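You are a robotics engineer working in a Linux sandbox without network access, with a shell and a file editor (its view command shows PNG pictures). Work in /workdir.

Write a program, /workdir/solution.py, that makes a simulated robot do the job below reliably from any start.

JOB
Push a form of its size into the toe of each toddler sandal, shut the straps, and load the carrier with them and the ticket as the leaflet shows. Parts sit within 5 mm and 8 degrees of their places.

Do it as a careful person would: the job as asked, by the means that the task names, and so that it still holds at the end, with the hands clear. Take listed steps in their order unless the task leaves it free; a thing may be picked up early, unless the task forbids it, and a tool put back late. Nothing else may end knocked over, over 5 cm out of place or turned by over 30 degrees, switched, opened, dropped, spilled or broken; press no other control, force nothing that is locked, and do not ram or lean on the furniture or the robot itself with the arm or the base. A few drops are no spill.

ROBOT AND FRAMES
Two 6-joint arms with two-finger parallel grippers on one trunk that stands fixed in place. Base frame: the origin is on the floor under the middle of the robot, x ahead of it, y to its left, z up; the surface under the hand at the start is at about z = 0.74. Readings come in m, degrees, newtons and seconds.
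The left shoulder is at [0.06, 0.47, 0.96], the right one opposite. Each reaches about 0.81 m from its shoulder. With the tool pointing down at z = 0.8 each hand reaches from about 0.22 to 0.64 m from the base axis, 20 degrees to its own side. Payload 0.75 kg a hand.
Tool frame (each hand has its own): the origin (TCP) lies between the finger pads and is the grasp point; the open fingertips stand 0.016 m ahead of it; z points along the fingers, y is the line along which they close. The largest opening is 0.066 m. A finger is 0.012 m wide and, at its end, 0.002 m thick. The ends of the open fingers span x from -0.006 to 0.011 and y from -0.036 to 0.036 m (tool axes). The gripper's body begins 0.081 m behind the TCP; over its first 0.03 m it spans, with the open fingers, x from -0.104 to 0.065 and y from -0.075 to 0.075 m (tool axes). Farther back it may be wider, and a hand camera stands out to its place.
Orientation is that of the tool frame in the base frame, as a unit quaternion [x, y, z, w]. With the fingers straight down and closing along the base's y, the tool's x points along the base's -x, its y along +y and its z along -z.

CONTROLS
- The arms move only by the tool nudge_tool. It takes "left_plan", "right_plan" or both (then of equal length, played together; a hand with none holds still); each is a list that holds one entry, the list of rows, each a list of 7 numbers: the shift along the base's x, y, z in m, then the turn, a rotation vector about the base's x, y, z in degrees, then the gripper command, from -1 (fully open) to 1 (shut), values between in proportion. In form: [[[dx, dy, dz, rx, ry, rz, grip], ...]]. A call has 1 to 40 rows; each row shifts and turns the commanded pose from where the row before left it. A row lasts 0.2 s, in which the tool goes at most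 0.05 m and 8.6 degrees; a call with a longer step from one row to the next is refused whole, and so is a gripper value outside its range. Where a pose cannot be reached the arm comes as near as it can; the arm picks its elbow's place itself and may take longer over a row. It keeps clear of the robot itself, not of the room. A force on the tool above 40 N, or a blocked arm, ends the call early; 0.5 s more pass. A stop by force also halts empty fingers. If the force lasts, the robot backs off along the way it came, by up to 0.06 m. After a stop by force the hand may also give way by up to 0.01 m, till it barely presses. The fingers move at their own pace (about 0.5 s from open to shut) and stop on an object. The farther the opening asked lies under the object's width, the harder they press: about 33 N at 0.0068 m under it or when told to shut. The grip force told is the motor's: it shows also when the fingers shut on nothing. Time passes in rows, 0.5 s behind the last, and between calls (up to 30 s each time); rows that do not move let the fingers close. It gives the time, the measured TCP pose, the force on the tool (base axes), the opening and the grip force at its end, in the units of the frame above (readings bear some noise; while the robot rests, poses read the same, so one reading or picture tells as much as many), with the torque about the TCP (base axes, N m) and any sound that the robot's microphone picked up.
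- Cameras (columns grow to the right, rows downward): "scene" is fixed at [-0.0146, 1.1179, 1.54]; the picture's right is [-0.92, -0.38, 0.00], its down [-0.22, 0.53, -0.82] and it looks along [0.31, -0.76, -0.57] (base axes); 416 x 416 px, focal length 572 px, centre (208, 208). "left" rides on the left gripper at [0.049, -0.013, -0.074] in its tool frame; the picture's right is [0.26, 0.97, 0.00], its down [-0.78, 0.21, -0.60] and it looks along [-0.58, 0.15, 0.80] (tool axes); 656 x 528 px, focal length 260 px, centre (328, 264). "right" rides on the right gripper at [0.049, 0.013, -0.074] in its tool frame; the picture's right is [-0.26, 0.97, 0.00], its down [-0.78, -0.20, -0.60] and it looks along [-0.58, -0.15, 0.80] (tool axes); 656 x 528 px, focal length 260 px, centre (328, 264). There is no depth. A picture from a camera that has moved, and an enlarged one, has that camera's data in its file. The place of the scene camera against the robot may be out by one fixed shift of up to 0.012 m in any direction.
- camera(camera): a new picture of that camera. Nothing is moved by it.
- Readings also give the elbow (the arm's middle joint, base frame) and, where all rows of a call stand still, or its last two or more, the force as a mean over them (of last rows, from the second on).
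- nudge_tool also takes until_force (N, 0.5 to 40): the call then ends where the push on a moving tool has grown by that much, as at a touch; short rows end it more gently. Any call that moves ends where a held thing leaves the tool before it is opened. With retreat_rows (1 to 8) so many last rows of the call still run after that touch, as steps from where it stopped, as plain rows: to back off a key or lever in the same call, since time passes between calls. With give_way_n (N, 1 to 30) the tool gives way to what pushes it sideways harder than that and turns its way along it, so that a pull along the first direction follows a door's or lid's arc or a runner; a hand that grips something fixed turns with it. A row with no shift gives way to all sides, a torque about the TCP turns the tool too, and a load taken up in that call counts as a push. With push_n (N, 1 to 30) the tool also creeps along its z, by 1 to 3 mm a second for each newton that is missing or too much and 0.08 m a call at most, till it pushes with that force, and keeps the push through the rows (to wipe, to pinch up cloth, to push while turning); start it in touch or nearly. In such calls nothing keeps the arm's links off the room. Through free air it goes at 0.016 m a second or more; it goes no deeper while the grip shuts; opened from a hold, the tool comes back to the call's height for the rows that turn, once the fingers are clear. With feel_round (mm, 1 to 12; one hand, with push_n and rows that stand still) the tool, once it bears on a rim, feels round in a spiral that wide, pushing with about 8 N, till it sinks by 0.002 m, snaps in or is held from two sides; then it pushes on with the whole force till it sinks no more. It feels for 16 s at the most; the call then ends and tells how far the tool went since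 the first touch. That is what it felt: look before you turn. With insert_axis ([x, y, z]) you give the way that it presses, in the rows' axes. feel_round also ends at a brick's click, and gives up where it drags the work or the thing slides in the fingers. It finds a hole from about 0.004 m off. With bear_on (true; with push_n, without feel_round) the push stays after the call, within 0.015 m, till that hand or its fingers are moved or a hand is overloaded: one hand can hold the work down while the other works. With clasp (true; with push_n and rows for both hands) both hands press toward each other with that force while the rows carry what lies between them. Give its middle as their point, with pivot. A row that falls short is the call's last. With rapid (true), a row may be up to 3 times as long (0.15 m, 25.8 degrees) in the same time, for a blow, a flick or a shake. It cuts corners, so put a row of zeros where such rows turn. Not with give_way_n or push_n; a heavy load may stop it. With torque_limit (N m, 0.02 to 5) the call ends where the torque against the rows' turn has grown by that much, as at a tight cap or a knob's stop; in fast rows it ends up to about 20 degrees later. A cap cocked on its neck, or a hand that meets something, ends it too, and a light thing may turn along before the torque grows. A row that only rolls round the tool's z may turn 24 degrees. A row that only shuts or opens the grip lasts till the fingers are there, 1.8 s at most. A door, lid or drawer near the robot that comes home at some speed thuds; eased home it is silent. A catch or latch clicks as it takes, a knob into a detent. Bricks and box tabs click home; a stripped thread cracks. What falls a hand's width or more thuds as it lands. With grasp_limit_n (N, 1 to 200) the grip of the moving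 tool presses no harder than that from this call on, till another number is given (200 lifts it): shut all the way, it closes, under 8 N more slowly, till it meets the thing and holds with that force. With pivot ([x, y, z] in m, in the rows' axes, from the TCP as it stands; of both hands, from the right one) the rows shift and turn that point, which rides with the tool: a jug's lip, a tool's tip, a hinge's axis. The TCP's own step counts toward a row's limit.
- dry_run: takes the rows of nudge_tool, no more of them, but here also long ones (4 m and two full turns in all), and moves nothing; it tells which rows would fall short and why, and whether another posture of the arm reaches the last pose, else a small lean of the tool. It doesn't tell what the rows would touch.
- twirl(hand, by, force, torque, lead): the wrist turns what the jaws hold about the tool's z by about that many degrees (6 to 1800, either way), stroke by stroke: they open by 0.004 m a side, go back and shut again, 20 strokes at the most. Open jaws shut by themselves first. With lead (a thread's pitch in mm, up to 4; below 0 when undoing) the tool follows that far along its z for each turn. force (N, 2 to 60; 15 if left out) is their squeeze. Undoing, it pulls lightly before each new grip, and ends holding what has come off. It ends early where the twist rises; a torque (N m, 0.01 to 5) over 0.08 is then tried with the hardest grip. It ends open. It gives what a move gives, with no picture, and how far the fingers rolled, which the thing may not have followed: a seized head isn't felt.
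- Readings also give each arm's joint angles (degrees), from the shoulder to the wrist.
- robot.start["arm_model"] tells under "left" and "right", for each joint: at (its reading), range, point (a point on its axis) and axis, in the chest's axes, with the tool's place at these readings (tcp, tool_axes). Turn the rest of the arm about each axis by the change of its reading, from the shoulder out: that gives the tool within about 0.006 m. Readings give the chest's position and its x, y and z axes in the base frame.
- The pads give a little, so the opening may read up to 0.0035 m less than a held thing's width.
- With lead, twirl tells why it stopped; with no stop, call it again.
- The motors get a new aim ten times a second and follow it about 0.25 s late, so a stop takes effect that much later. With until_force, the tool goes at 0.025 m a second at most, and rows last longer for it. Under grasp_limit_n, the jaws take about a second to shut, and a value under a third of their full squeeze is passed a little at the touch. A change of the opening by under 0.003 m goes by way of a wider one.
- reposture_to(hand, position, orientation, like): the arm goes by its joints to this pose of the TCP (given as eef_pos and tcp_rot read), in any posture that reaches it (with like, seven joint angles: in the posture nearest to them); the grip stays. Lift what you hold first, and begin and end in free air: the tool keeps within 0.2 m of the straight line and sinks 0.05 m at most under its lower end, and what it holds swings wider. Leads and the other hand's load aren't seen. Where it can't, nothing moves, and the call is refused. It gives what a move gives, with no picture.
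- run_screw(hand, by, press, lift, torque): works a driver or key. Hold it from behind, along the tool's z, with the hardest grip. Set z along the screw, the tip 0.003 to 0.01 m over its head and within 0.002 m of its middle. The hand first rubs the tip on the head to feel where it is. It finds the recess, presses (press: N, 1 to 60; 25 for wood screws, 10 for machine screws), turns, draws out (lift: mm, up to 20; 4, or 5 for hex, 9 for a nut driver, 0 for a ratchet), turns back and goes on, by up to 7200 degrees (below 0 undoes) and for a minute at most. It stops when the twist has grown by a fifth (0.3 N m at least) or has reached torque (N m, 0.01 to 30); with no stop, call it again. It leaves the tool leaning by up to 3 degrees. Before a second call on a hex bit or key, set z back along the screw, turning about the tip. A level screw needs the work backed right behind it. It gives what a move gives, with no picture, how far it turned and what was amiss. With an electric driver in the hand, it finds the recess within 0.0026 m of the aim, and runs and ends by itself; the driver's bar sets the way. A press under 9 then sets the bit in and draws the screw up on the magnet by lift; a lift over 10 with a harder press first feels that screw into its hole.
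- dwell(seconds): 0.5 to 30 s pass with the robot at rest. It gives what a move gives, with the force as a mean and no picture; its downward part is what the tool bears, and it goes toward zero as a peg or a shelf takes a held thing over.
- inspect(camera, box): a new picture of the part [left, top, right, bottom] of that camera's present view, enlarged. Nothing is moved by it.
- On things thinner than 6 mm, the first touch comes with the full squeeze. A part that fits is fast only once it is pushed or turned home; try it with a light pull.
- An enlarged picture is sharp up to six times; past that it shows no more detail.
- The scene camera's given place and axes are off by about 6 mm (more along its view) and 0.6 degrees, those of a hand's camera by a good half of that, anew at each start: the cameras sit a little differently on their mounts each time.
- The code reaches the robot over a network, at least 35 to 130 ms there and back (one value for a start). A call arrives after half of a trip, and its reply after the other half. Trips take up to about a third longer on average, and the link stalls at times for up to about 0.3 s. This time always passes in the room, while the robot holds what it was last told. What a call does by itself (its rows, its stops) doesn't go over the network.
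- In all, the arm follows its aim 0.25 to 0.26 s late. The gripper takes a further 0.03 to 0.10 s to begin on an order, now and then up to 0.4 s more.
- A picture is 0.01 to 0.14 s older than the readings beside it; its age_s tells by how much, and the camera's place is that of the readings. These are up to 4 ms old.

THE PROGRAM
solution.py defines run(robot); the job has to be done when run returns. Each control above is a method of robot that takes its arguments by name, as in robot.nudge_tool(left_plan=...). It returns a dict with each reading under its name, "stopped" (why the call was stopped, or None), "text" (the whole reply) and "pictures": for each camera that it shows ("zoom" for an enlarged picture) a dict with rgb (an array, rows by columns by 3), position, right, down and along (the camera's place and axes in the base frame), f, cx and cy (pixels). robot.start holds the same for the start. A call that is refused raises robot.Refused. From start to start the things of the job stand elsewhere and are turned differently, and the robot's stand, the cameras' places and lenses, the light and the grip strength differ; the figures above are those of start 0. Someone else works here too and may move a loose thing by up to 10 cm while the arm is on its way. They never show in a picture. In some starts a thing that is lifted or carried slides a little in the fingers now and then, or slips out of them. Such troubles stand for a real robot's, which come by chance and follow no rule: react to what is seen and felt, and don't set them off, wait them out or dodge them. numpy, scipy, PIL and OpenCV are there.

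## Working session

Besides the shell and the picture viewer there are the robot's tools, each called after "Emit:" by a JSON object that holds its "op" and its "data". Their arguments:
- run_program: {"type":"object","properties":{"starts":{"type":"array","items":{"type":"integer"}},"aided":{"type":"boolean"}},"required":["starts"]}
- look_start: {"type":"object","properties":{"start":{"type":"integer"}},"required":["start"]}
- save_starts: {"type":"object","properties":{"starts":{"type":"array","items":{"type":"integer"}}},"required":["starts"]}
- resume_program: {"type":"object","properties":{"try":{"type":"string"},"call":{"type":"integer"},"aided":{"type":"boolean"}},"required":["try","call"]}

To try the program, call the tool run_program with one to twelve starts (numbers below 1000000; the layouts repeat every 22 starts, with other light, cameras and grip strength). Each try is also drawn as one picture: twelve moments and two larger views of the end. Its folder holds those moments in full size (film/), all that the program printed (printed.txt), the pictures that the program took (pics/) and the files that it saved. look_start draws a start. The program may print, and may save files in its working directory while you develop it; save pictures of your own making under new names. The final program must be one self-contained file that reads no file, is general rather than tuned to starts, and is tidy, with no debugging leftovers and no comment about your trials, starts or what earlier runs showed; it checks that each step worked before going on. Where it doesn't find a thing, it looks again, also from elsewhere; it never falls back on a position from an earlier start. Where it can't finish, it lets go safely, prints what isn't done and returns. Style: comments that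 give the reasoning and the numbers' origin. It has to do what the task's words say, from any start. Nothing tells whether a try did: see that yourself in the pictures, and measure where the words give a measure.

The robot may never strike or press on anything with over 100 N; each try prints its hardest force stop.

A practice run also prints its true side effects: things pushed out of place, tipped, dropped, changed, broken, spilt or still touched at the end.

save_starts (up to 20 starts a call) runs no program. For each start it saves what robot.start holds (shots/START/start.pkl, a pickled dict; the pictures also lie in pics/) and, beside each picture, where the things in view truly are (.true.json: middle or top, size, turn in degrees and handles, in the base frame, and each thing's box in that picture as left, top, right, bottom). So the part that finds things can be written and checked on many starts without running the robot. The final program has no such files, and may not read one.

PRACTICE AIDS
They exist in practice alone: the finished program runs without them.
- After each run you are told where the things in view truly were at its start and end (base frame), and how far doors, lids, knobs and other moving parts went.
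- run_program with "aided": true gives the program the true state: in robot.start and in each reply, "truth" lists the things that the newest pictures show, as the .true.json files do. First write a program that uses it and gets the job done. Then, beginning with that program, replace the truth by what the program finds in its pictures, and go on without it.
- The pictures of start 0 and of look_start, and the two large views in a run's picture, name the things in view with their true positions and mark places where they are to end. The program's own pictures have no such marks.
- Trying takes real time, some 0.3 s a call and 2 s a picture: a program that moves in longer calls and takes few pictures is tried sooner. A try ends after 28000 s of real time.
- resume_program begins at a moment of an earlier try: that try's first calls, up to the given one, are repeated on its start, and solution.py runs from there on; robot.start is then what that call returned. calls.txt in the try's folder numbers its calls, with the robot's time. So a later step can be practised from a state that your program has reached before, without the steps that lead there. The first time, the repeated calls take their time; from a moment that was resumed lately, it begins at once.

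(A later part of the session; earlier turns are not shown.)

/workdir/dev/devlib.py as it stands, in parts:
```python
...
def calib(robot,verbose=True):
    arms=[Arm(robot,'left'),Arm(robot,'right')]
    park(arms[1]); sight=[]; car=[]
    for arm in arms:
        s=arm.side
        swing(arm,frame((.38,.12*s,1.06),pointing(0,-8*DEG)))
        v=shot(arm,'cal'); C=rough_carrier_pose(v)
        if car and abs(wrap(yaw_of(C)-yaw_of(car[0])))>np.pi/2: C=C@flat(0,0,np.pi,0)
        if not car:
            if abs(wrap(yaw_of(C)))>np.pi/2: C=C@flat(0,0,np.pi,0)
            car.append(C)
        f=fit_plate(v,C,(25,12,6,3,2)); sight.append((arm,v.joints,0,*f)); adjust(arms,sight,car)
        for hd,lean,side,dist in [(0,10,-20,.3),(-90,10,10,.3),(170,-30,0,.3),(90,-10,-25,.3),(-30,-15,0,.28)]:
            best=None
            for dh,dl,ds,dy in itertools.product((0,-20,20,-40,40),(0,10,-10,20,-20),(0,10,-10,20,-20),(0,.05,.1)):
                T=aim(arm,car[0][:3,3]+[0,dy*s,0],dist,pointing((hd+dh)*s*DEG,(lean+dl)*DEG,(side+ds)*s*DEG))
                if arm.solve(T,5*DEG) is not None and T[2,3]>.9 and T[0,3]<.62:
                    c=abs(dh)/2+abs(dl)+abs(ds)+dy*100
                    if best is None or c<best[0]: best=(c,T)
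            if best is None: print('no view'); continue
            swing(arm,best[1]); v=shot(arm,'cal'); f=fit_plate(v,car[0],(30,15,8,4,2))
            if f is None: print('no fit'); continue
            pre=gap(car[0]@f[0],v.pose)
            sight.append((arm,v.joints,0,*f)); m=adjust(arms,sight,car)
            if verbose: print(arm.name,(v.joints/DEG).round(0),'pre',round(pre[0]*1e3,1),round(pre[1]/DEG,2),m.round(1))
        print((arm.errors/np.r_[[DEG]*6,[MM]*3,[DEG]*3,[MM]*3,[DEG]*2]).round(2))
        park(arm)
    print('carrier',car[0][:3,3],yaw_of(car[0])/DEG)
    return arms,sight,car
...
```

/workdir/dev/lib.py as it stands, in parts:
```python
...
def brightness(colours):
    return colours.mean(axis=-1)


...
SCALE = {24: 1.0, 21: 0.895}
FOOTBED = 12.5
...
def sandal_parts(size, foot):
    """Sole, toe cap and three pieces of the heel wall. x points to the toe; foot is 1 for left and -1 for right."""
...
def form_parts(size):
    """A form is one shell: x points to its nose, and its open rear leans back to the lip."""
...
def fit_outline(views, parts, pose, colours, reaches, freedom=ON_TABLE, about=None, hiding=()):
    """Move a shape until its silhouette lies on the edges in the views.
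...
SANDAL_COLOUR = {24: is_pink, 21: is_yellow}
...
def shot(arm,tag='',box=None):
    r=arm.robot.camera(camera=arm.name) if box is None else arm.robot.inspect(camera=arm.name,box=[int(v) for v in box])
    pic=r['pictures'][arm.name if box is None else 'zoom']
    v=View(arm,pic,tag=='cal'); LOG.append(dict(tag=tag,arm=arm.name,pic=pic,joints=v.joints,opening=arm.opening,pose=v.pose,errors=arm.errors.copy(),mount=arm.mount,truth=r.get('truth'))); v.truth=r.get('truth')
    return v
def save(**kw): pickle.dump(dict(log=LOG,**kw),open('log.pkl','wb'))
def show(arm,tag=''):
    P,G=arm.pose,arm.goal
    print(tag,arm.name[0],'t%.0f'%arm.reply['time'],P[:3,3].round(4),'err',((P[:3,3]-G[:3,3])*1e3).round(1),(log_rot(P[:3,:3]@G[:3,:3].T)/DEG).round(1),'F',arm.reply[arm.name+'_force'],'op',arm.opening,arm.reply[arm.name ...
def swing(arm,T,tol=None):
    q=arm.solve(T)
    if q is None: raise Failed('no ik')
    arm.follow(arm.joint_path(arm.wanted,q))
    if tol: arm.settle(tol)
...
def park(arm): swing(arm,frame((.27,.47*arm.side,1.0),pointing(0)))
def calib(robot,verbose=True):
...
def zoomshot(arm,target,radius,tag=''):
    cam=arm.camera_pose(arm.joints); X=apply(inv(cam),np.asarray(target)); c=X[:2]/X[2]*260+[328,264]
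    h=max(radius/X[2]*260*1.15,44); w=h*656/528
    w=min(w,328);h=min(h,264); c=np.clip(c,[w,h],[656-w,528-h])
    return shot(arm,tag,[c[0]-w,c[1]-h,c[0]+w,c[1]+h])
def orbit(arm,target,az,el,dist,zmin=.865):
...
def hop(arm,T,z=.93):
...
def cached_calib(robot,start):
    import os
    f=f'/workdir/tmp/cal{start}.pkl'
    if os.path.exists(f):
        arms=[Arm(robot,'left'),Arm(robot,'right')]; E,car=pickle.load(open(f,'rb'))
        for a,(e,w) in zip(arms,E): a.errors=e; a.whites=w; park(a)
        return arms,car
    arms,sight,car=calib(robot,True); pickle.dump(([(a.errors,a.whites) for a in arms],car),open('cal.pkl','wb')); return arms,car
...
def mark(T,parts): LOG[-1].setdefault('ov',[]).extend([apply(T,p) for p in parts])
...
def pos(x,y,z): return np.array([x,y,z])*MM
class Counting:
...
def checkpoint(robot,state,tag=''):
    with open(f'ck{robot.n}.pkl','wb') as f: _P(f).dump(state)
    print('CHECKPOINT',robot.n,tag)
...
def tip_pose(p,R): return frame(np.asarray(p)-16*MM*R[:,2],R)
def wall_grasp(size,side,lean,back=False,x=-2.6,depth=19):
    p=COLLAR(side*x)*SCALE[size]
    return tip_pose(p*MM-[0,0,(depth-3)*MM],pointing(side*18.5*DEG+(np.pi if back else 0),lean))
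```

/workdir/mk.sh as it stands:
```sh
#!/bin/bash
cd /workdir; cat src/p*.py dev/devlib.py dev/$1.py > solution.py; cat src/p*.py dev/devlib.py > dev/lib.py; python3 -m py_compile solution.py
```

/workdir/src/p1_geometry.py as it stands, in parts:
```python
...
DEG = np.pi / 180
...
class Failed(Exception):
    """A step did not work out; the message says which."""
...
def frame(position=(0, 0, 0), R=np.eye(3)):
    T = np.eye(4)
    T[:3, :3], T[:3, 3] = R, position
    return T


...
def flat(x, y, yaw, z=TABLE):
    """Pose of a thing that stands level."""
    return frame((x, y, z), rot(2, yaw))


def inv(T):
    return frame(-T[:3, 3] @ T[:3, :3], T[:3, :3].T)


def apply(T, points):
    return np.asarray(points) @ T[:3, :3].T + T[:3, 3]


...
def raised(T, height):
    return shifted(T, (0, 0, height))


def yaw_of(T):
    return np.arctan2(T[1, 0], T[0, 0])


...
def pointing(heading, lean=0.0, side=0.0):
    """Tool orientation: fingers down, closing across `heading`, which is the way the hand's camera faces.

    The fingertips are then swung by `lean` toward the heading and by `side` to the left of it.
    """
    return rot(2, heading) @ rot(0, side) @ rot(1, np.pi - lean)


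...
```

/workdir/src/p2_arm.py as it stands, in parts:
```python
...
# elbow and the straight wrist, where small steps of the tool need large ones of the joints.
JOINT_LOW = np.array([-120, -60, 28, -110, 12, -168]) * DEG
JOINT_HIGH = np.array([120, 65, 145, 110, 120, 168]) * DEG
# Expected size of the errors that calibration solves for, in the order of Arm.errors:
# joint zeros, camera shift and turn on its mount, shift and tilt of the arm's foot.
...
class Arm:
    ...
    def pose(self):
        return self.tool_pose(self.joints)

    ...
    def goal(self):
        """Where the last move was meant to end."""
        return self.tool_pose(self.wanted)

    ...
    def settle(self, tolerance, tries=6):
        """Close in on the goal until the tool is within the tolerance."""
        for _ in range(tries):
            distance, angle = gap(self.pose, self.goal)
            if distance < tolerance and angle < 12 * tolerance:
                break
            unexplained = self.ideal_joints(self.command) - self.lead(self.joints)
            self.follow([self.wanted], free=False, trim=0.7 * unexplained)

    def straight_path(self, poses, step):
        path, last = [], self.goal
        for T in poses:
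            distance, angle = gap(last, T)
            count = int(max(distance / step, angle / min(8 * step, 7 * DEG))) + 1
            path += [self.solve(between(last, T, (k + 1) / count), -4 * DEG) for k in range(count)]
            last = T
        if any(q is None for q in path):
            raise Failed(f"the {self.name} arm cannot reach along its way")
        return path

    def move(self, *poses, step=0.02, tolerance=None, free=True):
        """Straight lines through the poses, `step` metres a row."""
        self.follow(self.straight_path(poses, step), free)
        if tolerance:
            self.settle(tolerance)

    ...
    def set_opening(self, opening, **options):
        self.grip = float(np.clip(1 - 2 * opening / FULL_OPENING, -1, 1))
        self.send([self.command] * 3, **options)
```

View /workdir/tmp/m.png

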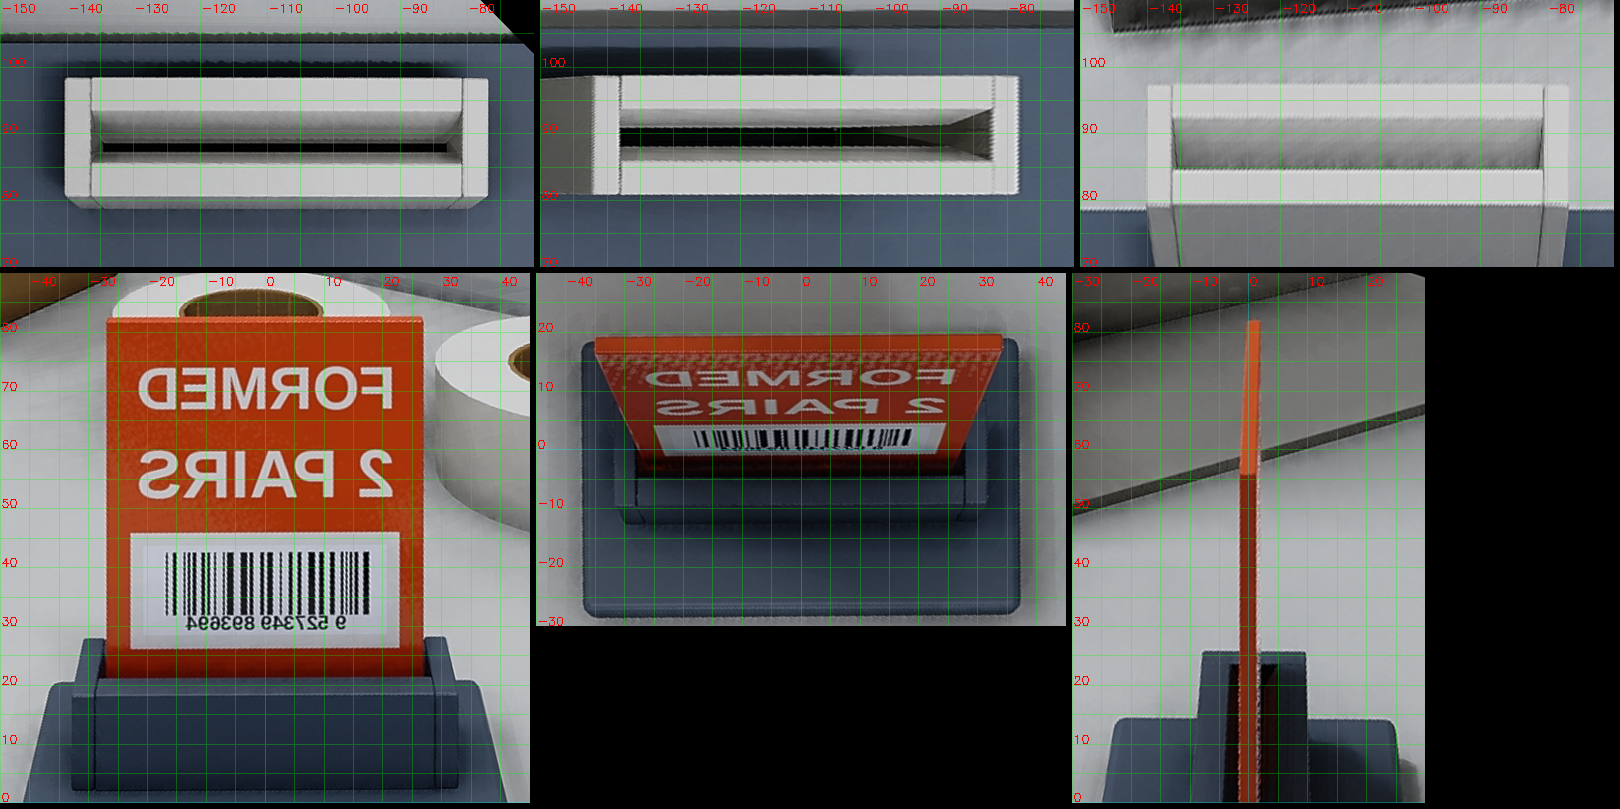

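```bash
cd /workdir && python3 - <<'E'
s=open('src/p2_arm.py').read()
a=s.index("JOINT_LOW ="); b=s.index("# Expected size")
s=s[:a]+"""JOINT_LOW = np.array([-120, -60, 22, -150, 10, -168]) * DEG
JOINT_HIGH = np.array([120, 68, 145, 150, 120, 168]) * DEG
"""+s[b:]
s=s.replace("(k + 1) / count), -4 * DEG)","(k + 1) / count), -1.5 * DEG)")
open('src/p2_arm.py','w').write(s)
E
cat > dev/e9.py <<'E'
def tr(v,*names):
    for t in v.truth or []:
        if any(n in t['name'] for n in names): print('      T',t['name'],t['centre'],{k:t[k] for k in t if k not in('name','centre','size','box','foot_top_z')})
def run(robot):
  robot=Counting(robot)
  try:
    arms,car=cached_calib(robot,8); L,R=arms; C=car[0]
    size,foot=21,1; parts=sandal_parts(size,foot); col=(SANDAL_COLOUR[size],is_ground); k=SCALE[size]
    S=flat(.5266,-.3455,106.8*DEG)
    pocket=C@frame(pos(-20.2,-58,7))
    G=wall_grasp(size,-1,20*DEG); R.set_opening(.026)
    hop(R,raised(S@G,.08)); R.move(raised(S@G,.02)); R.settle(.001); R.move(S@G,step=.006,tolerance=.0008); show(R,'at')
    R.set_opening(0); R.move(raised(S@G,.1),step=.015)
    swing(R,raised(pocket@G,.07)); R.move(raised(pocket@G,.012),step=.012,tolerance=.0008); show(R,'low')
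    R.move(raised(pocket@G,-.002),step=.004,free=False); show(R,'down')
    R.set_opening(.024); R.move(raised(R.goal,.1),step=.015)
    F=flat(.3576,-.2043,111*DEG); fp=form_parts(size); fcol=(is_dark,lambda c:brightness(c)>.4)
    hop(L,orbit(L,pocket[:3,3],110*DEG,35*DEG,.36)); look=lambda t:zoomshot(L,apply(pocket,pos(0,0,30)),.09,t)
    G=tip_pose(pos(0*k,0,5),pointing(0,30*DEG)); R.set_opening(.06,grasp_limit_n=8)
    hop(R,raised(F@G,.07)); R.move(raised(F@G,.02),tolerance=.001); R.move(F@G,step=.006,tolerance=.0008); show(R,'at')
    R.set_opening(0); R.move(raised(F@G,.12),step=.015); show(R,'up')
    at=lambda nose,e:pocket@frame(pos((nose-37.5)*k,0,FOOTBED*k+e))@G
    swing(R,at(15,70)); R.move(at(16,38),tolerance=.001)
    for nose,e in (18,22),(26,12),(35,3),(38,0):
        R.move(at(nose,e),step=.004,free=False); show(R,'in')
    R.set_opening(R.opening+.008)
    R.move(at(25,14),at(14,30),at(10,70),step=.008); tr(look('out'),'yellow left','small')
    R.set_opening(.014,grasp_limit_n=200)
    P=lambda x,y,z,l=25:pocket@tip_pose(pos(x*k,y*k,z*k),pointing(0,l*DEG))
    R.move(P(-56,0,70),P(-48,0,39),step=.008,tolerance=.001); look('push0')
    for x in (-20,-8,-4,0,3,6,9):
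        R.move(P(x,0,39),step=.004,free=False); show(R,'push%d'%x)
        if x in(0,3,6,9): tr(look('push%d'%x),'small')
    R.move(P(-20,0,42),P(-30,0,100),step=.008); tr(shot(R,'pushed'),'yellow left','small')
    R.set_opening(0)
    checkpoint(robot,(arms,C,pocket),'pushed')
    R.move(P(9,-92,105),step=.015); R.move(P(9,-92,70),step=.008,tolerance=.001); look('s0')
    for y in (-70,-50,-30,-10,5):
        R.move(P(9,y,70),step=.005,free=False); show(R,'strap%d'%y); tr(look('s%d'%y),'yellow left toddler sandal strap')
    for z in (66,63,60,57,54):
        R.move(P(9,5,z),step=.003,free=False); show(R,'press%d'%z); tr(look('p%d'%z),'yellow left toddler sandal strap')
    R.move(P(9,5,120)); tr(look('shut'),'yellow left','small'); shot(R,'shut')
    checkpoint(robot,(arms,C,pocket),'shut')
    Tk=flat(.6876,-.2508,-35*DEG); G=frame(pos(0,0,70),pointing(10*DEG,50*DEG)); H=C@frame(pos(89.3,-111.3,4))
    look=lambda t:zoomshot(L,apply(H,pos(0,0,40)),.07,t)
    R.set_opening(.066,grasp_limit_n=12); back=lambda T,d:T@frame((0,0,-d))
    hop(R,back(Tk@G,.06)); R.move(back(Tk@G,.025),tolerance=.001); shot(R,'t0'); R.move(Tk@G,step=.006,tolerance=.0008); show(R,'t at')
    R.set_opening(0); show(R,'t shut'); shot(R,'t1'); R.move(raised(Tk@G,.025),step=.005); R.move(raised(Tk@G,.07)); show(R,'t up'); tr(shot(R,'t2'),'ticket')
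    R.move(raised(H@G,.07),step=.015); R.move(raised(H@G,.022),step=.008,tolerance=.0006); show(R,'t over'); tr(shot(R,'t3'),'ticket'); look('t3')
    for h in .012,.005,0,-.003:
        R.move(raised(H@G,h),step=.003,free=False); show(R,'t in')
    tr(shot(R,'t4'),'ticket'); R.set_opening(.066); R.move(back(R.goal,.05),step=.008); tr(shot(R,'t5'),'ticket','carrier')
    R.move(raised(R.goal,.06)); park(R); L.set_opening(0)
    E=lambda y:C@tip_pose(pos(0,y,5),pointing(0,10*DEG))
    hop(L,raised(E(222),.05)); L.move(E(222),tolerance=.001)
    for y in 208,200,190: L.move(E(y),step=.003,free=False); show(L,'carrier')
    L.move(raised(E(215),.08))
  finally: save()
E
./mk.sh e9
```

```text
(no output)
```

Emit:
{"op": "run_program", "data": {"starts": [8], "aided": true}}

```text
start 8: the program crashed; ended at 99 s after 42 calls; force stops 0; side effects: none; picture: runs/017_start8/film.png
truly, at the start (base frame, m): sandal carrier middle [0.529, 0.026, 0.754], turned -88.0 degrees; pink left toddler sandal middle [0.36, -0.358, 0.77], turned -102.0 degrees; large toe form middle [0.312, 0.182, 0.757], turned -159.0 degrees; pink right toddler sandal middle [0.604, 0.385, 0.77], turned 19.0 degrees; large toe form middle [0.344, -0.052, 0.757], turned 15.0 degrees; yellow left toddler sandal middle [0.529, -0.352, 0.767], turned 17.0 degrees; small toe form middle [0.311, 0.048, 0.756], turned 176.0 degrees; yellow right toddler sandal middle [0.408, 0.395, 0.767], turned -174.0 degrees; small toe form middle [0.359, -0.205, 0.756], turned 21.0 degrees; lot ticket middle [0.689, -0.251, 0.785], turned -125.0 degrees; pink left toddler sandal strap middle [0.362, -0.424, 0.797], turned to 95.1 degrees (shut 0.0, open 125.0); yellow left toddler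 sandal strap middle [0.58, -0.322, 0.791], turned to 95.0 degrees (shut 0.0, open 125.0); yellow right toddler sandal strap middle [0.465, 0.387, 0.79], turned to 95.1 degrees (shut 0.0, open 125.0)
truly, at the end (base frame, m): sandal carrier middle [0.529, 0.026, 0.754], turned -88.0 degrees; pink left toddler sandal middle [0.36, -0.358, 0.77], turned -102.0 degrees; large toe form middle [0.312, 0.182, 0.757], turned -159.0 degrees; pink right toddler sandal middle [0.604, 0.385, 0.77], turned 19.0 degrees; large toe form middle [0.344, -0.052, 0.757], turned 15.0 degrees; yellow left toddler sandal middle [0.505, -0.032, 0.775], turned -87.0 degrees; small toe form middle [0.311, 0.048, 0.756], turned 176.0 degrees; yellow right toddler sandal middle [0.408, 0.395, 0.767], turned -174.0 degrees; small toe form middle [0.346, -0.17, 0.751], turned -147.0 degrees; lot ticket middle [0.689, -0.251, 0.785], turned -125.0 degrees; yellow left toddler sandal strap middle [0.522, -0.089, 0.798], turned to 96.1 degrees (shut 0.0, open 125.0); yellow right toddler sandal strap middle [0.465, 0.387, 0.79], turned to 95.1 degrees (shut 0.0, open 125.0); pink right toddler sandal strap middle [0.539, 0.378, 0.796], turned to 95.1 degrees (shut 0.0, open 125.0); ticket stand middle [0.689, -0.251, 0.752], turned -125.0 degrees; leaflet middle [0.802, 0.081, 0.873], turned -93.0 degrees
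truly, parts that move: pink left toddler sandal strap turns from 0 (shut) to 125 (open) degrees: 95.1 at the start, 95.1 to 95.1 on the way, 95.1 at the end; yellow left toddler sandal strap turns from 0 (shut) to 125 (open) degrees: 95 at the start, 95 to 96.1 on the way, 96.1 at the end; yellow right toddler sandal strap turns from 0 (shut) to 125 (open) degrees: 95.1 at the start, 95.1 to 95.1 on the way, 95.1 at the end; pink right toddler sandal strap turns from 0 (shut) to 125 (open) degrees: 95.1 at the start, 95.1 to 95.1 on the way, 95.1 at the end
at r t39 [ 0.5657 -0.3827  0.7806] err [ 1.  -0.   0.5] [ 0.  -0.2  0.1] F [-13.4, -0.2, 3.3] op 0.0263 0.1 []
low r t57 [ 0.463  -0.0588  0.7984] err [-0.2  0.7 -0.7] [0.2 0.2 0.2] F [-1.7, -2.2, 1.8] op 0.0042 32.5 []
down r t59 [ 0.4633 -0.0605  0.7882] err [ 0.1 -1.   3.1] [ 0.  -0.2 -0.2] F [-4.1, -4.8, 8.3] op 0.0042 32.9 []
at r t91 [ 0.3605 -0.2119  0.7589] err [ 0.1 -0.2  0.1] [-0.1 -0.2  0.1] F [-7.6, -3.6, 4.2] op 0.0603 0.1 []
up r t96 [ 0.3603 -0.2116  0.8781] err [-0.2  0.2 -0.8] [-0.   0.2 -0.3] F [-0.5, 0.9, -7.5] op 0.0462 7.6 []
  NOTE t99 ['stopped in row 12 (right hand): the held thing left the tool; the commanded pose is now the measured one']
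Traceback (most recent call last):
  File "solution.py", line 907, in run
    swing(R,at(15,70)); R.move(at(16,38),tolerance=.001)
    ~~~~~^^^^^^^^^^^^^
  File "solution.py", line 761, in swing
    arm.follow(arm.joint_path(arm.wanted,q))
    ~~~~~~~~~~^^^^^^^^^^^^^^^^^^^^^^^^^^^^^^
  File "solution.py", line 835, in follow
    _follow(self,path,free,**kw)
    ~~~~~~~^^^^^^^^^^^^^^^^^^^^^
  File "solution.py", line 290, in follow
    self.send(commands + commands[-1:], **options)
    ~~~~~~~~~^^^^^^^^^^^^^^^^^^^^^^^^^^^^^^^^^^^^^
  File "solution.py", line 269, in send
    raise Failed(f"the {self.name} arm was stopped: {reply['stopped']}")
<run_path>.Failed: the right arm was stopped: stopped in row 12 (right hand): the held thing left the tool; the commanded pose is now the measured one
```

```bash
cd /workdir && cat > dev/e10.py <<'E'
def run(robot):
  try:
    arms,sight,car=calib(robot,False); L,R=arms; C=car[0]
    size=21; k=SCALE[size]
    F=flat(.3576,-.2043,111*DEG); fp=form_parts(size); fcol=(is_dark,lambda c:brightness(c)>.45)
    wall=lambda lean:tip_pose(pos(-17*k,19.5*k,9*k),pointing(0,lean*DEG,26*DEG))
    for kind,force in [('side',8),('wall',200),('side',15),('side',4),('side',8),('wall',15),('side',15),('side',4)]:
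        R.set_opening(.06 if kind=='side' else .013,grasp_limit_n=force); tag='%s %d'%(kind,force)
        hop(R,orbit(R,F[:3,3],200*DEG,75*DEG,.22),.86); v=zoomshot(R,apply(F,pos(0,0,20)),.06,'loc'); F,sh,_=fit_outline([v],fp,F,fcol,(10,5,3,2)); mark(F,fp)
        if sh<.3: print('lost'); break
        G=tip_pose(pos(0,0,5),pointing(0,30*DEG)) if kind=='side' else wall(48)
        up=(lambda d:raised(F@G,d)) if kind=='side' else (lambda d:F@G@frame((0,0,-d)))
        hop(R,up(.05),.83); R.move(up(.015),tolerance=.001); R.move(F@G,step=.006,tolerance=.0008)
        R.set_opening(0); ops=[R.opening]; t0=R.reply['time']
        try:
            R.move(raised(F@G,.012),step=.004); ops.append(R.opening); mark(R.pose@inv(G),fp) if shot(R,tag) else 0
            for i in range(4):
                R.move(*[raised(F@flat(dx,dy,a*DEG,0)@G,.012) for dx,dy,a in ((.02,0,-15),(0,.02,0),(-.02,0,15),(0,-.02,0),(0,0,0))],step=.008); ops.append(R.opening)
            mark(R.pose@inv(G),fp) if shot(R,tag+' late') else 0
            R.move(raised(F@G,.001),step=.004); res='held'
        except Failed as e: res='LOST'; F=R.pose@inv(G); F=flat(F[0,3],F[1,3],yaw_of(F))
        print('RES',tag,res,'%.0f s'%(R.reply['time']-t0),(np.array(ops)*1e3).round(1))
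        R.set_opening(.06 if kind=='side' else .013); R.move(R.goal@frame((0,0,-.04))); R.move(raised(R.goal,.04))
  finally: save()
E
./mk.sh e10
```

```text
(no output)
```

Emit:
{"op": "run_program", "data": {"starts": [8,30,52]}}

```text
start 8: the program crashed; ended at 182 s after 64 calls; force stops 1, the hardest at 41 N; side effects: none; picture: runs/018_start8/film.png
truly, at the start (base frame, m): sandal carrier middle [0.529, 0.026, 0.754], turned -88.0 degrees; pink left toddler sandal middle [0.36, -0.358, 0.77], turned -102.0 degrees; large toe form middle [0.312, 0.182, 0.757], turned -159.0 degrees; pink right toddler sandal middle [0.604, 0.385, 0.77], turned 19.0 degrees; large toe form middle [0.344, -0.052, 0.757], turned 15.0 degrees; yellow left toddler sandal middle [0.529, -0.352, 0.767], turned 17.0 degrees; small toe form middle [0.311, 0.048, 0.756], turned 176.0 degrees; yellow right toddler sandal middle [0.408, 0.395, 0.767], turned -174.0 degrees; small toe form middle [0.359, -0.205, 0.756], turned 21.0 degrees; lot ticket middle [0.689, -0.251, 0.785], turned -125.0 degrees; pink left toddler sandal strap middle [0.362, -0.424, 0.797], turned to 95.1 degrees (shut 0.0, open 125.0); yellow left toddler sandal strap middle [0.58, -0.322, 0.791], turned to 95.0 degrees (shut 0.0, open 125.0); yellow right toddler sandal strap middle [0.465, 0.387, 0.79], turned to 95.1 degrees (shut 0.0, open 125.0)
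truly, at the end (base frame, m): sandal carrier middle [0.529, 0.026, 0.754], turned -88.0 degrees; large toe form middle [0.312, 0.182, 0.757], turned -159.0 degrees; pink right toddler sandal middle [0.604, 0.385, 0.77], turned 19.0 degrees; large toe form middle [0.344, -0.052, 0.757], turned 15.0 degrees; yellow left toddler sandal middle [0.529, -0.352, 0.767], turned 17.0 degrees; small toe form middle [0.311, 0.048, 0.756], turned 176.0 degrees; yellow right toddler sandal middle [0.408, 0.395, 0.767], turned -174.0 degrees; small toe form middle [0.358, -0.206, 0.756], turned 21.0 degrees; lot ticket middle [0.689, -0.251, 0.785], turned -125.0 degrees; yellow left toddler sandal strap middle [0.58, -0.322, 0.791], turned to 95.0 degrees (shut 0.0, open 125.0); yellow right toddler sandal strap middle [0.465, 0.387, 0.79], turned to 95.1 degrees (shut 0.0, open 125.0); ticket stand middle [0.689, -0.251, 0.752], turned -125.0 degrees; pink right toddler sandal strap middle [0.539, 0.378, 0.796], turned to 95.1 degrees (shut 0.0, open 125.0)
truly, parts that move: pink left toddler sandal strap turns from 0 (shut) to 125 (open) degrees: 95.1 at the start, 95.1 to 96.5 on the way, 96.5 at the end; yellow left toddler sandal strap turns from 0 (shut) to 125 (open) degrees: 95 at the start, 95 to 95 on the way, 95 at the end; yellow right toddler sandal strap turns from 0 (shut) to 125 (open) degrees: 95.1 at the start, 95.1 to 95.1 on the way, 95.1 at the end; pink right toddler sandal strap turns from 0 (shut) to 125 (open) degrees: 95.1 at the start, 95.1 to 95.1 on the way, 95.1 at the end
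[-0.    0.16  0.16 -4.82  0.2  -0.68  4.62  1.15 -0.63 -0.01 -0.08  0.01  0.    0.    0.42  0.31 -0.2 ]
[ 1.25 -0.14  0.95 -3.94 -0.54  0.79 -2.68  0.78  1.98 -0.25 -0.06  0.02  0.21  3.09  0.06 -0.24 -0.36]
carrier [0.5274 0.0252 0.74  ] 1.400728967027862
RES side 8 held 25 s [45.2 45.2 45.2 45.2 45.2 45.1]
  OFF 19.0 mm 2.2 deg [  13.   44.  101.   52.   74. -116.]
  NOTE t182 ['stopped in row 2 (right hand): the force on the tool passed its limit at 41 N (the readings are from after the stop); the commanded pose is now the measured one']
Traceback (most recent call last):
  File "solution.py", line 897, in run
    hop(R,up(.05),.83); R.move(up(.015),tolerance=.001); R.move(F@G,step=.006,tolerance=.0008)
                        ~~~~~~^^^^^^^^^^^^^^^^^^^^^^^^^
  File "solution.py", line 335, in move
    self.settle(tolerance)
    ~~~~~~~~~~~^^^^^^^^^^^
  File "solution.py", line 318, in settle
    self.follow([self.wanted], free=False, trim=0.7 * unexplained)
    ~~~~~~~~~~~^^^^^^^^^^^^^^^^^^^^^^^^^^^^^^^^^^^^^^^^^^^^^^^^^^^
  File "solution.py", line 835, in follow
    _follow(self,path,free,**kw)
    ~~~~~~~^^^^^^^^^^^^^^^^^^^^^
  File "solution.py", line 290, in follow
    self.send(commands + commands[-1:], **options)
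    ~~~~~~~~~^^^^^^^^^^^^^^^^^^^^^^^^^^^^^^^^^^^^^
  File "solution.py", line 269, in send
    raise Failed(f"the {self.name} arm was stopped: {reply['stopped']}")
<run_path>.Failed: the right arm was stopped: stopped in row 2 (right hand): the force on the tool passed its limit at 41 N (the readings are from after the stop); the commanded pose is now the measured one

start 30: the program crashed; ended at 182 s after 67 calls; force stops 1, the hardest at 42 N; side effects: none; picture: runs/018_start30/film.png
truly, at the start (base frame, m): sandal carrier middle [0.529, 0.025, 0.754], turned -88.0 degrees; pink left toddler sandal middle [0.36, -0.358, 0.77], turned -102.0 degrees; large toe form middle [0.312, 0.182, 0.757], turned -159.0 degrees; pink right toddler sandal middle [0.604, 0.384, 0.77], turned 19.0 degrees; large toe form middle [0.344, -0.052, 0.757], turned 15.0 degrees; yellow left toddler sandal middle [0.529, -0.352, 0.767], turned 17.0 degrees; small toe form middle [0.311, 0.048, 0.756], turned 176.0 degrees; yellow right toddler sandal middle [0.408, 0.395, 0.767], turned -174.0 degrees; small toe form middle [0.359, -0.205, 0.756], turned 21.0 degrees; lot ticket middle [0.689, -0.251, 0.785], turned -125.0 degrees; yellow left toddler sandal strap middle [0.58, -0.322, 0.791], turned to 95.0 degrees (shut 0.0, open 125.0); pink left toddler sandal strap middle [0.362, -0.424, 0.797], turned to 95.1 degrees (shut 0.0, open 125.0); yellow right toddler sandal strap middle [0.466, 0.387, 0.79], turned to 95.1 degrees (shut 0.0, open 125.0); pink right toddler sandal strap middle [0.54, 0.378, 0.796], turned to 95.1 degrees (shut 0.0, open 125.0); ticket stand middle [0.689, -0.251, 0.752], turned -125.0 degrees
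truly, at the end (base frame, m): sandal carrier middle [0.529, 0.025, 0.754], turned -88.0 degrees; pink left toddler sandal middle [0.36, -0.356, 0.772], turned -101.0 degrees; large toe form middle [0.312, 0.182, 0.757], turned -159.0 degrees; pink right toddler sandal middle [0.604, 0.384, 0.77], turned 19.0 degrees; large toe form middle [0.344, -0.052, 0.757], turned 15.0 degrees; yellow left toddler sandal middle [0.529, -0.352, 0.767], turned 17.0 degrees; small toe form middle [0.311, 0.048, 0.756], turned 176.0 degrees; yellow right toddler sandal middle [0.408, 0.395, 0.767], turned -174.0 degrees; small toe form middle [0.36, -0.206, 0.756], turned 21.0 degrees; lot ticket middle [0.689, -0.251, 0.785], turned -125.0 degrees; pink left toddler sandal strap middle [0.363, -0.42, 0.803], turned to 95.1 degrees (shut 0.0, open 125.0); yellow left toddler sandal strap middle [0.58, -0.322, 0.791], turned to 95.0 degrees (shut 0.0, open 125.0); yellow right toddler sandal strap middle [0.466, 0.387, 0.79], turned to 95.1 degrees (shut 0.0, open 125.0); ticket stand middle [0.689, -0.251, 0.752], turned -125.0 degrees; pink right toddler sandal strap middle [0.54, 0.378, 0.796], turned to 95.1 degrees (shut 0.0, open 125.0)
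truly, parts that move: yellow left toddler sandal strap turns from 0 (shut) to 125 (open) degrees: 95 at the start, 95 to 95 on the way, 95 at the end; pink left toddler sandal strap turns from 0 (shut) to 125 (open) degrees: 95.1 at the start, 95.1 to 95.1 on the way, 95.1 at the end; yellow right toddler sandal strap turns from 0 (shut) to 125 (open) degrees: 95.1 at the start, 95.1 to 95.1 on the way, 95.1 at the end; pink right toddler sandal strap turns from 0 (shut) to 125 (open) degrees: 95.1 at the start, 95.1 to 95.1 on the way, 95.1 at the end
[ 0.    0.08  0.15 -4.86  0.22 -0.66 -1.72  0.84 -1.66 -0.23  0.12  0.02  0.    0.   -0.45  0.3  -0.19]
[ 1.21  0.02  0.79 -3.95 -0.59  0.83  0.08  1.59 -4.6   0.12 -0.01  0.02  0.24  3.15  1.43 -0.29 -0.4 ]
carrier [0.5278 0.026  0.74  ] 1.3751379456642607
RES side 8 held 24 s [45.7 45.7 45.7 46.1 46.1 46.1]
  OFF 18.0 mm 2.0 deg [  13.   45.  101.   52.   74. -116.]
  NOTE t182 ['stopped in row 2 (right hand): the force on the tool passed its limit at 42 N (the readings are from after the stop); the commanded pose is now the measured one']
Traceback (most recent call last):
  File "solution.py", line 897, in run
    hop(R,up(.05),.83); R.move(up(.015),tolerance=.001); R.move(F@G,step=.006,tolerance=.0008)
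                        ~~~~~~^^^^^^^^^^^^^^^^^^^^^^^^^
  File "solution.py", line 335, in move
    self.settle(tolerance)
    ~~~~~~~~~~~^^^^^^^^^^^
  File "solution.py", line 318, in settle
    self.follow([self.wanted], free=False, trim=0.7 * unexplained)
    ~~~~~~~~~~~^^^^^^^^^^^^^^^^^^^^^^^^^^^^^^^^^^^^^^^^^^^^^^^^^^^
  File "solution.py", line 835, in follow
    _follow(self,path,free,**kw)
    ~~~~~~~^^^^^^^^^^^^^^^^^^^^^
  File "solution.py", line 290, in follow
    self.send(commands + commands[-1:], **options)
    ~~~~~~~~~^^^^^^^^^^^^^^^^^^^^^^^^^^^^^^^^^^^^^
  File "solution.py", line 269, in send
    raise Failed(f"the {self.name} arm was stopped: {reply['stopped']}")
<run_path>.Failed: the right arm was stopped: stopped in row 2 (right hand): the force on the tool passed its limit at 42 N (the readings are from after the stop); the commanded pose is now the measured one

start 52: the program crashed; ended at 184 s after 69 calls; force stops 1, the hardest at 46 N; side effects: st pink l is still touched; st form yellow r is still touched; picture: runs/018_start52/film.png
truly, at the start (base frame, m): sandal carrier middle [0.529, 0.025, 0.754], turned -88.0 degrees; pink left toddler sandal middle [0.36, -0.358, 0.77], turned -102.0 degrees; large toe form middle [0.312, 0.182, 0.757], turned -159.0 degrees; pink right toddler sandal middle [0.604, 0.384, 0.77], turned 19.0 degrees; large toe form middle [0.344, -0.052, 0.757], turned 15.0 degrees; yellow left toddler sandal middle [0.529, -0.352, 0.767], turned 17.0 degrees; small toe form middle [0.311, 0.048, 0.756], turned 176.0 degrees; yellow right toddler sandal middle [0.408, 0.395, 0.767], turned -174.0 degrees; small toe form middle [0.359, -0.205, 0.756], turned 21.0 degrees; lot ticket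 middle [0.689, -0.251, 0.785], turned -125.0 degrees; pink left toddler sandal strap middle [0.362, -0.424, 0.797], turned to 95.1 degrees (shut 0.0, open 125.0); yellow right toddler sandal strap middle [0.466, 0.387, 0.79], turned to 95.1 degrees (shut 0.0, open 125.0); yellow left toddler sandal strap middle [0.58, -0.322, 0.791], turned to 95.0 degrees (shut 0.0, open 125.0); pink right toddler sandal strap middle [0.54, 0.378, 0.796], turned to 95.1 degrees (shut 0.0, open 125.0)
truly, at the end (base frame, m): sandal carrier middle [0.529, 0.025, 0.754], turned -88.0 degrees; pink left toddler sandal middle [0.351, -0.346, 0.769], turned -100.0 degrees; large toe form middle [0.312, 0.182, 0.757], turned -159.0 degrees; pink right toddler sandal middle [0.604, 0.384, 0.77], turned 19.0 degrees; large toe form middle [0.344, -0.052, 0.757], turned 15.0 degrees; yellow left toddler sandal middle [0.529, -0.352, 0.767], turned 17.0 degrees; small toe form middle [0.311, 0.048, 0.756], turned 176.0 degrees; yellow right toddler sandal middle [0.408, 0.395, 0.767], turned -174.0 degrees; small toe form middle [0.354, -0.193, 0.756], turned 21.0 degrees; lot ticket middle [0.689, -0.251, 0.785], turned -125.0 degrees; pink left toddler sandal strap middle [0.356, -0.412, 0.796], turned to 95.7 degrees (shut 0.0, open 125.0); yellow left toddler sandal strap middle [0.58, -0.322, 0.791], turned to 95.0 degrees (shut 0.0, open 125.0); yellow right toddler sandal strap middle [0.466, 0.387, 0.79], turned to 95.1 degrees (shut 0.0, open 125.0); ticket stand middle [0.689, -0.251, 0.752], turned -125.0 degrees; pink right toddler sandal strap middle [0.54, 0.378, 0.796], turned to 95.1 degrees (shut 0.0, open 125.0)
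truly, parts that move: pink left toddler sandal strap turns from 0 (shut) to 125 (open) degrees: 95.1 at the start, 95.1 to 95.7 on the way, 95.7 at the end; yellow right toddler sandal strap turns from 0 (shut) to 125 (open) degrees: 95.1 at the start, 95.1 to 95.1 on the way, 95.1 at the end; yellow left toddler sandal strap turns from 0 (shut) to 125 (open) degrees: 95 at the start, 95 to 95 on the way, 95 at the end; pink right toddler sandal strap turns from 0 (shut) to 125 (open) degrees: 95.1 at the start, 95.1 to 95.1 on the way, 95.1 at the end
[-0.01  0.11  0.22 -4.81  0.35 -0.84  3.74  2.22 -2.61 -0.    0.1   0.01 -0.01 -0.   -1.27  0.14 -0.19]
[ 1.15 -0.03  0.77 -3.96 -0.48  0.99  1.4   1.26 -1.29 -0.27 -0.05  0.03  0.22  4.2   1.59 -0.25 -0.24]
carrier [0.528  0.0263 0.74  ] 1.4588573709133383
RES side 8 held 24 s [46.2 46.2 46.2 46.2 46.2 46.1]
  OFF 14.5 mm 1.9 deg [  14.   45.   98.   51.   75. -116.]
  OFF 18.9 mm 2.4 deg [  15.   46.   99.   52.   74. -117.]
  NOTE t184 ['stopped in row 2 (right hand): the force on the tool passed its limit at 46 N (the readings are from after the stop); the commanded pose is now the measured one']
Traceback (most recent call last):
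  File "solution.py", line 897, in run
    hop(R,up(.05),.83); R.move(up(.015),tolerance=.001); R.move(F@G,step=.006,tolerance=.0008)
                                                         ~~~~~~^^^^^^^^^^^^^^^^^^^^^^^^^^^^^^^
  File "solution.py", line 335, in move
    self.settle(tolerance)
    ~~~~~~~~~~~^^^^^^^^^^^
  File "solution.py", line 318, in settle
    self.follow([self.wanted], free=False, trim=0.7 * unexplained)
    ~~~~~~~~~~~^^^^^^^^^^^^^^^^^^^^^^^^^^^^^^^^^^^^^^^^^^^^^^^^^^^
  File "solution.py", line 835, in follow
    _follow(self,path,free,**kw)
    ~~~~~~~^^^^^^^^^^^^^^^^^^^^^
  File "solution.py", line 290, in follow
    self.send(commands + commands[-1:], **options)
    ~~~~~~~~~^^^^^^^^^^^^^^^^^^^^^^^^^^^^^^^^^^^^^
  File "solution.py", line 269, in send
    raise Failed(f"the {self.name} arm was stopped: {reply['stopped']}")
<run_path>.Failed: the right arm was stopped: stopped in row 2 (right hand): the force on the tool passed its limit at 46 N (the readings are from after the stop); the commanded pose is now the measured one
```

```bash
cd /workdir && python3 - <<'E'
s=open('src/p2_arm.py').read()
s=s.replace("""            if distance < tolerance and angle < 12 * tolerance:
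                break
""","""            if distance < tolerance and angle < 12 * tolerance:
                break
            if distance > 0.007:        # far more than the scatter: pushing on would lean on something
                raise Failed(f"something is in the way of the {self.name} hand")
""")
open('src/p2_arm.py','w').write(s)
s=open('dev/devlib.py').read()
s=s.replace("        print((arm.errors/np.r_","        if verbose: print((arm.errors/np.r_")
open('dev/devlib.py','w').write(s)
s=open('dev/e9.py').read()
s=s.replace("arms,car=cached_calib(robot,8); L,R=arms","arms,_,car=calib(robot,False); L,R=arms")
open('dev/e9.py','w').write(s)
E
./mk.sh e9
```

```text
(no output)
```

Emit:
{"op": "run_program", "data": {"starts": [30], "aided": true}}

```text
start 30: the program ran to its end; ended at 338 s after 192 calls; force stops 0; side effects: none; picture: runs/019_start30/film.png
truly, at the start (base frame, m): sandal carrier middle [0.529, 0.025, 0.754], turned -88.0 degrees; pink left toddler sandal middle [0.36, -0.358, 0.77], turned -102.0 degrees; large toe form middle [0.312, 0.182, 0.757], turned -159.0 degrees; pink right toddler sandal middle [0.604, 0.384, 0.77], turned 19.0 degrees; large toe form middle [0.344, -0.052, 0.757], turned 15.0 degrees; yellow left toddler sandal middle [0.529, -0.352, 0.767], turned 17.0 degrees; small toe form middle [0.311, 0.048, 0.756], turned 176.0 degrees; yellow right toddler sandal middle [0.408, 0.395, 0.767], turned -174.0 degrees; small toe form middle [0.359, -0.205, 0.756], turned 21.0 degrees; lot ticket middle [0.689, -0.251, 0.785], turned -125.0 degrees; yellow left toddler sandal strap middle [0.58, -0.322, 0.791], turned to 95.0 degrees (shut 0.0, open 125.0); pink left toddler sandal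 strap middle [0.362, -0.424, 0.797], turned to 95.1 degrees (shut 0.0, open 125.0); yellow right toddler sandal strap middle [0.466, 0.387, 0.79], turned to 95.1 degrees (shut 0.0, open 125.0); pink right toddler sandal strap middle [0.54, 0.378, 0.796], turned to 95.1 degrees (shut 0.0, open 125.0); ticket stand middle [0.689, -0.251, 0.752], turned -125.0 degrees
truly, at the end (base frame, m): sandal carrier middle [0.542, 0.009, 0.754], turned -88.0 degrees; pink left toddler sandal middle [0.36, -0.358, 0.77], turned -102.0 degrees; large toe form middle [0.312, 0.182, 0.757], turned -159.0 degrees; pink right toddler sandal middle [0.604, 0.384, 0.77], turned 19.0 degrees; large toe form middle [0.344, -0.052, 0.757], turned 15.0 degrees; yellow left toddler sandal middle [0.518, -0.048, 0.777], turned -85.0 degrees; yellow right toddler sandal middle [0.408, 0.395, 0.767], turned -174.0 degrees; small toe form middle [0.56, -0.045, 0.779], turned -82.0 degrees; lot ticket middle [0.663, -0.079, 0.76], turned -88.0 degrees; pink right toddler sandal strap middle [0.54, 0.378, 0.796], turned to 95.1 degrees (shut 0.0, open 125.0); yellow right toddler sandal strap middle [0.466, 0.387, 0.79], turned to 95.1 degrees (shut 0.0, open 125.0); pink left toddler sandal strap middle [0.362, -0.424, 0.797], turned to 95.1 degrees (shut 0.0, open 125.0); yellow left toddler sandal strap middle [0.531, -0.046, 0.793], turned to -0.0 degrees (shut 0.0, open 125.0); leaflet middle [0.802, 0.081, 0.873], turned -93.0 degrees; wide shoe form middle [0.81, 0.42, 0.793], turned -84.0 degrees; wide shoe form middle [0.81, 0.42, 0.787], turned -84.0 degrees
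truly, parts that move: yellow left toddler sandal strap turns from 0 (shut) to 125 (open) degrees: 95 at the start, -0 to 100.1 on the way, -0 at the end; pink left toddler sandal strap turns from 0 (shut) to 125 (open) degrees: 95.1 at the start, 95.1 to 95.1 on the way, 95.1 at the end; yellow right toddler sandal strap turns from 0 (shut) to 125 (open) degrees: 95.1 at the start, 95.1 to 95.1 on the way, 95.1 at the end; pink right toddler sandal strap turns from 0 (shut) to 125 (open) degrees: 95.1 at the start, 95.1 to 95.1 on the way, 95.1 at the end
26, -0.018, 0.793] {'handles': [[0.523, 0.016, 0.783]], 'moves': 'turns', 'axis': [0.99, 0.1, 0.02], 'pivot': [0.522, -0.051, 0.767], 'now': -0.0, 'shut_open': [0.0, 125.0]}
      T yellow left toddler sandal [0.513, -0.02, 0.777] {'yaw': -84.0, 'tilt': 4}
      T small toe form [0.311, 0.048, 0.756] {'yaw': 176.0, 'tilt': 0}
      T small toe form [0.555, -0.017, 0.779] {'yaw': -82.0, 'tilt': 4}
      T yellow left toddler sandal strap [0.526, -0.018, 0.793] {'handles': [[0.523, 0.016, 0.783]], 'moves': 'turns', 'axis': [0.99, 0.1, 0.02], 'pivot': [0.522, -0.05, 0.768], 'now': -0.0, 'shut_open': [0.0, 125.0]}
CHECKPOINT 139 shut
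t at r t274 [ 0.6875 -0.2503  0.8101] err [-0.1  0.5  0.1] [-0.2  0.   0.2] F [-17.3, -10.2, 4.0] op 0.0658 0.0 []
t shut r t276 [ 0.6874 -0.2497  0.8103] err [-0.2  1.1  0.3] [-0. -0. -0.] F [-10.9, -6.6, 4.4] op 0.0518 9.7 []
t up r t280 [ 0.6894 -0.2494  0.8807] err [1.8 1.4 0.7] [-0.1 -0.3  0.2] F [-1.1, -1.0, -6.3] op 0.0518 9.4 []
      T lot ticket [0.692, -0.25, 0.856] {'yaw': -126.0, 'tilt': 1}
      T ticket stand [0.689, -0.251, 0.752] {'yaw': -126.0, 'tilt': 0}
t over r t291 [ 0.6211 -0.0819  0.8371] err [0.9 0.7 1.1] [ 0.1 -0.1  0.2] F [14.0, 13.0, -8.0] op 0.0518 9.8 []
      T lot ticket [0.623, -0.082, 0.812] {'yaw': -89.0, 'tilt': 0}
      T ticket stand [0.689, -0.251, 0.752] {'yaw': -126.0, 'tilt': 0}
t in r t293 [ 0.6212 -0.081   0.8309] err [1.  1.6 4.9] [ 0.6 -0.4 -0. ] F [-4.6, -3.8, 6.6] op 0.0517 9.9 []
t in r t295 [ 0.6224 -0.0806  0.8307] err [ 2.2  2.  11.7] [ 0.4 -0.8  0.1] F [-10.5, -8.4, 10.3] op 0.0517 10.1 []
t in r t296 [ 0.6236 -0.0801  0.8301] err [ 3.3  2.5 16.1] [ 0.5 -1.4  0.4] F [-8.0, -5.9, 10.9] op 0.0517 9.7 []
t in r t297 [ 0.6248 -0.08    0.8301] err [ 4.6  2.6 19.1] [ 0.7 -1.6  0.5] F [-8.9, -8.0, 12.9] op 0.0517 10.1 []
      T lot ticket [0.627, -0.08, 0.806] {'yaw': -89.0, 'tilt': 3}
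      T ticket stand [0.689, -0.251, 0.752] {'yaw': -126.0, 'tilt': 0}
      T sandal carrier [0.537, 0.037, 0.754] {'yaw': -88.0, 'tilt': 0}
      T lot ticket [0.663, -0.078, 0.759] {'yaw': -89.0, 'tilt': 118}
      T ticket stand [0.689, -0.251, 0.752] {'yaw': -126.0, 'tilt': 0}
carrier l t333 [0.524  0.24   0.7634] err [3.8 5.7 2.7] [ 0.1 -0.2  0.6] F [-13.8, 10.6, 5.3] op 0.0 26.1 []
carrier l t334 [0.5244 0.2336 0.7636] err [4.1 7.3 2.9] [ 0.2 -0.2  0.6] F [-13.4, 12.9, 6.5] op 0.0 25.7 []
carrier l t336 [0.5253 0.2223 0.7646] err [4.7 6.1 3.9] [ 0.2 -0.5  0.6] F [-14.4, 11.3, 8.1] op 0.0 25.1 []
```

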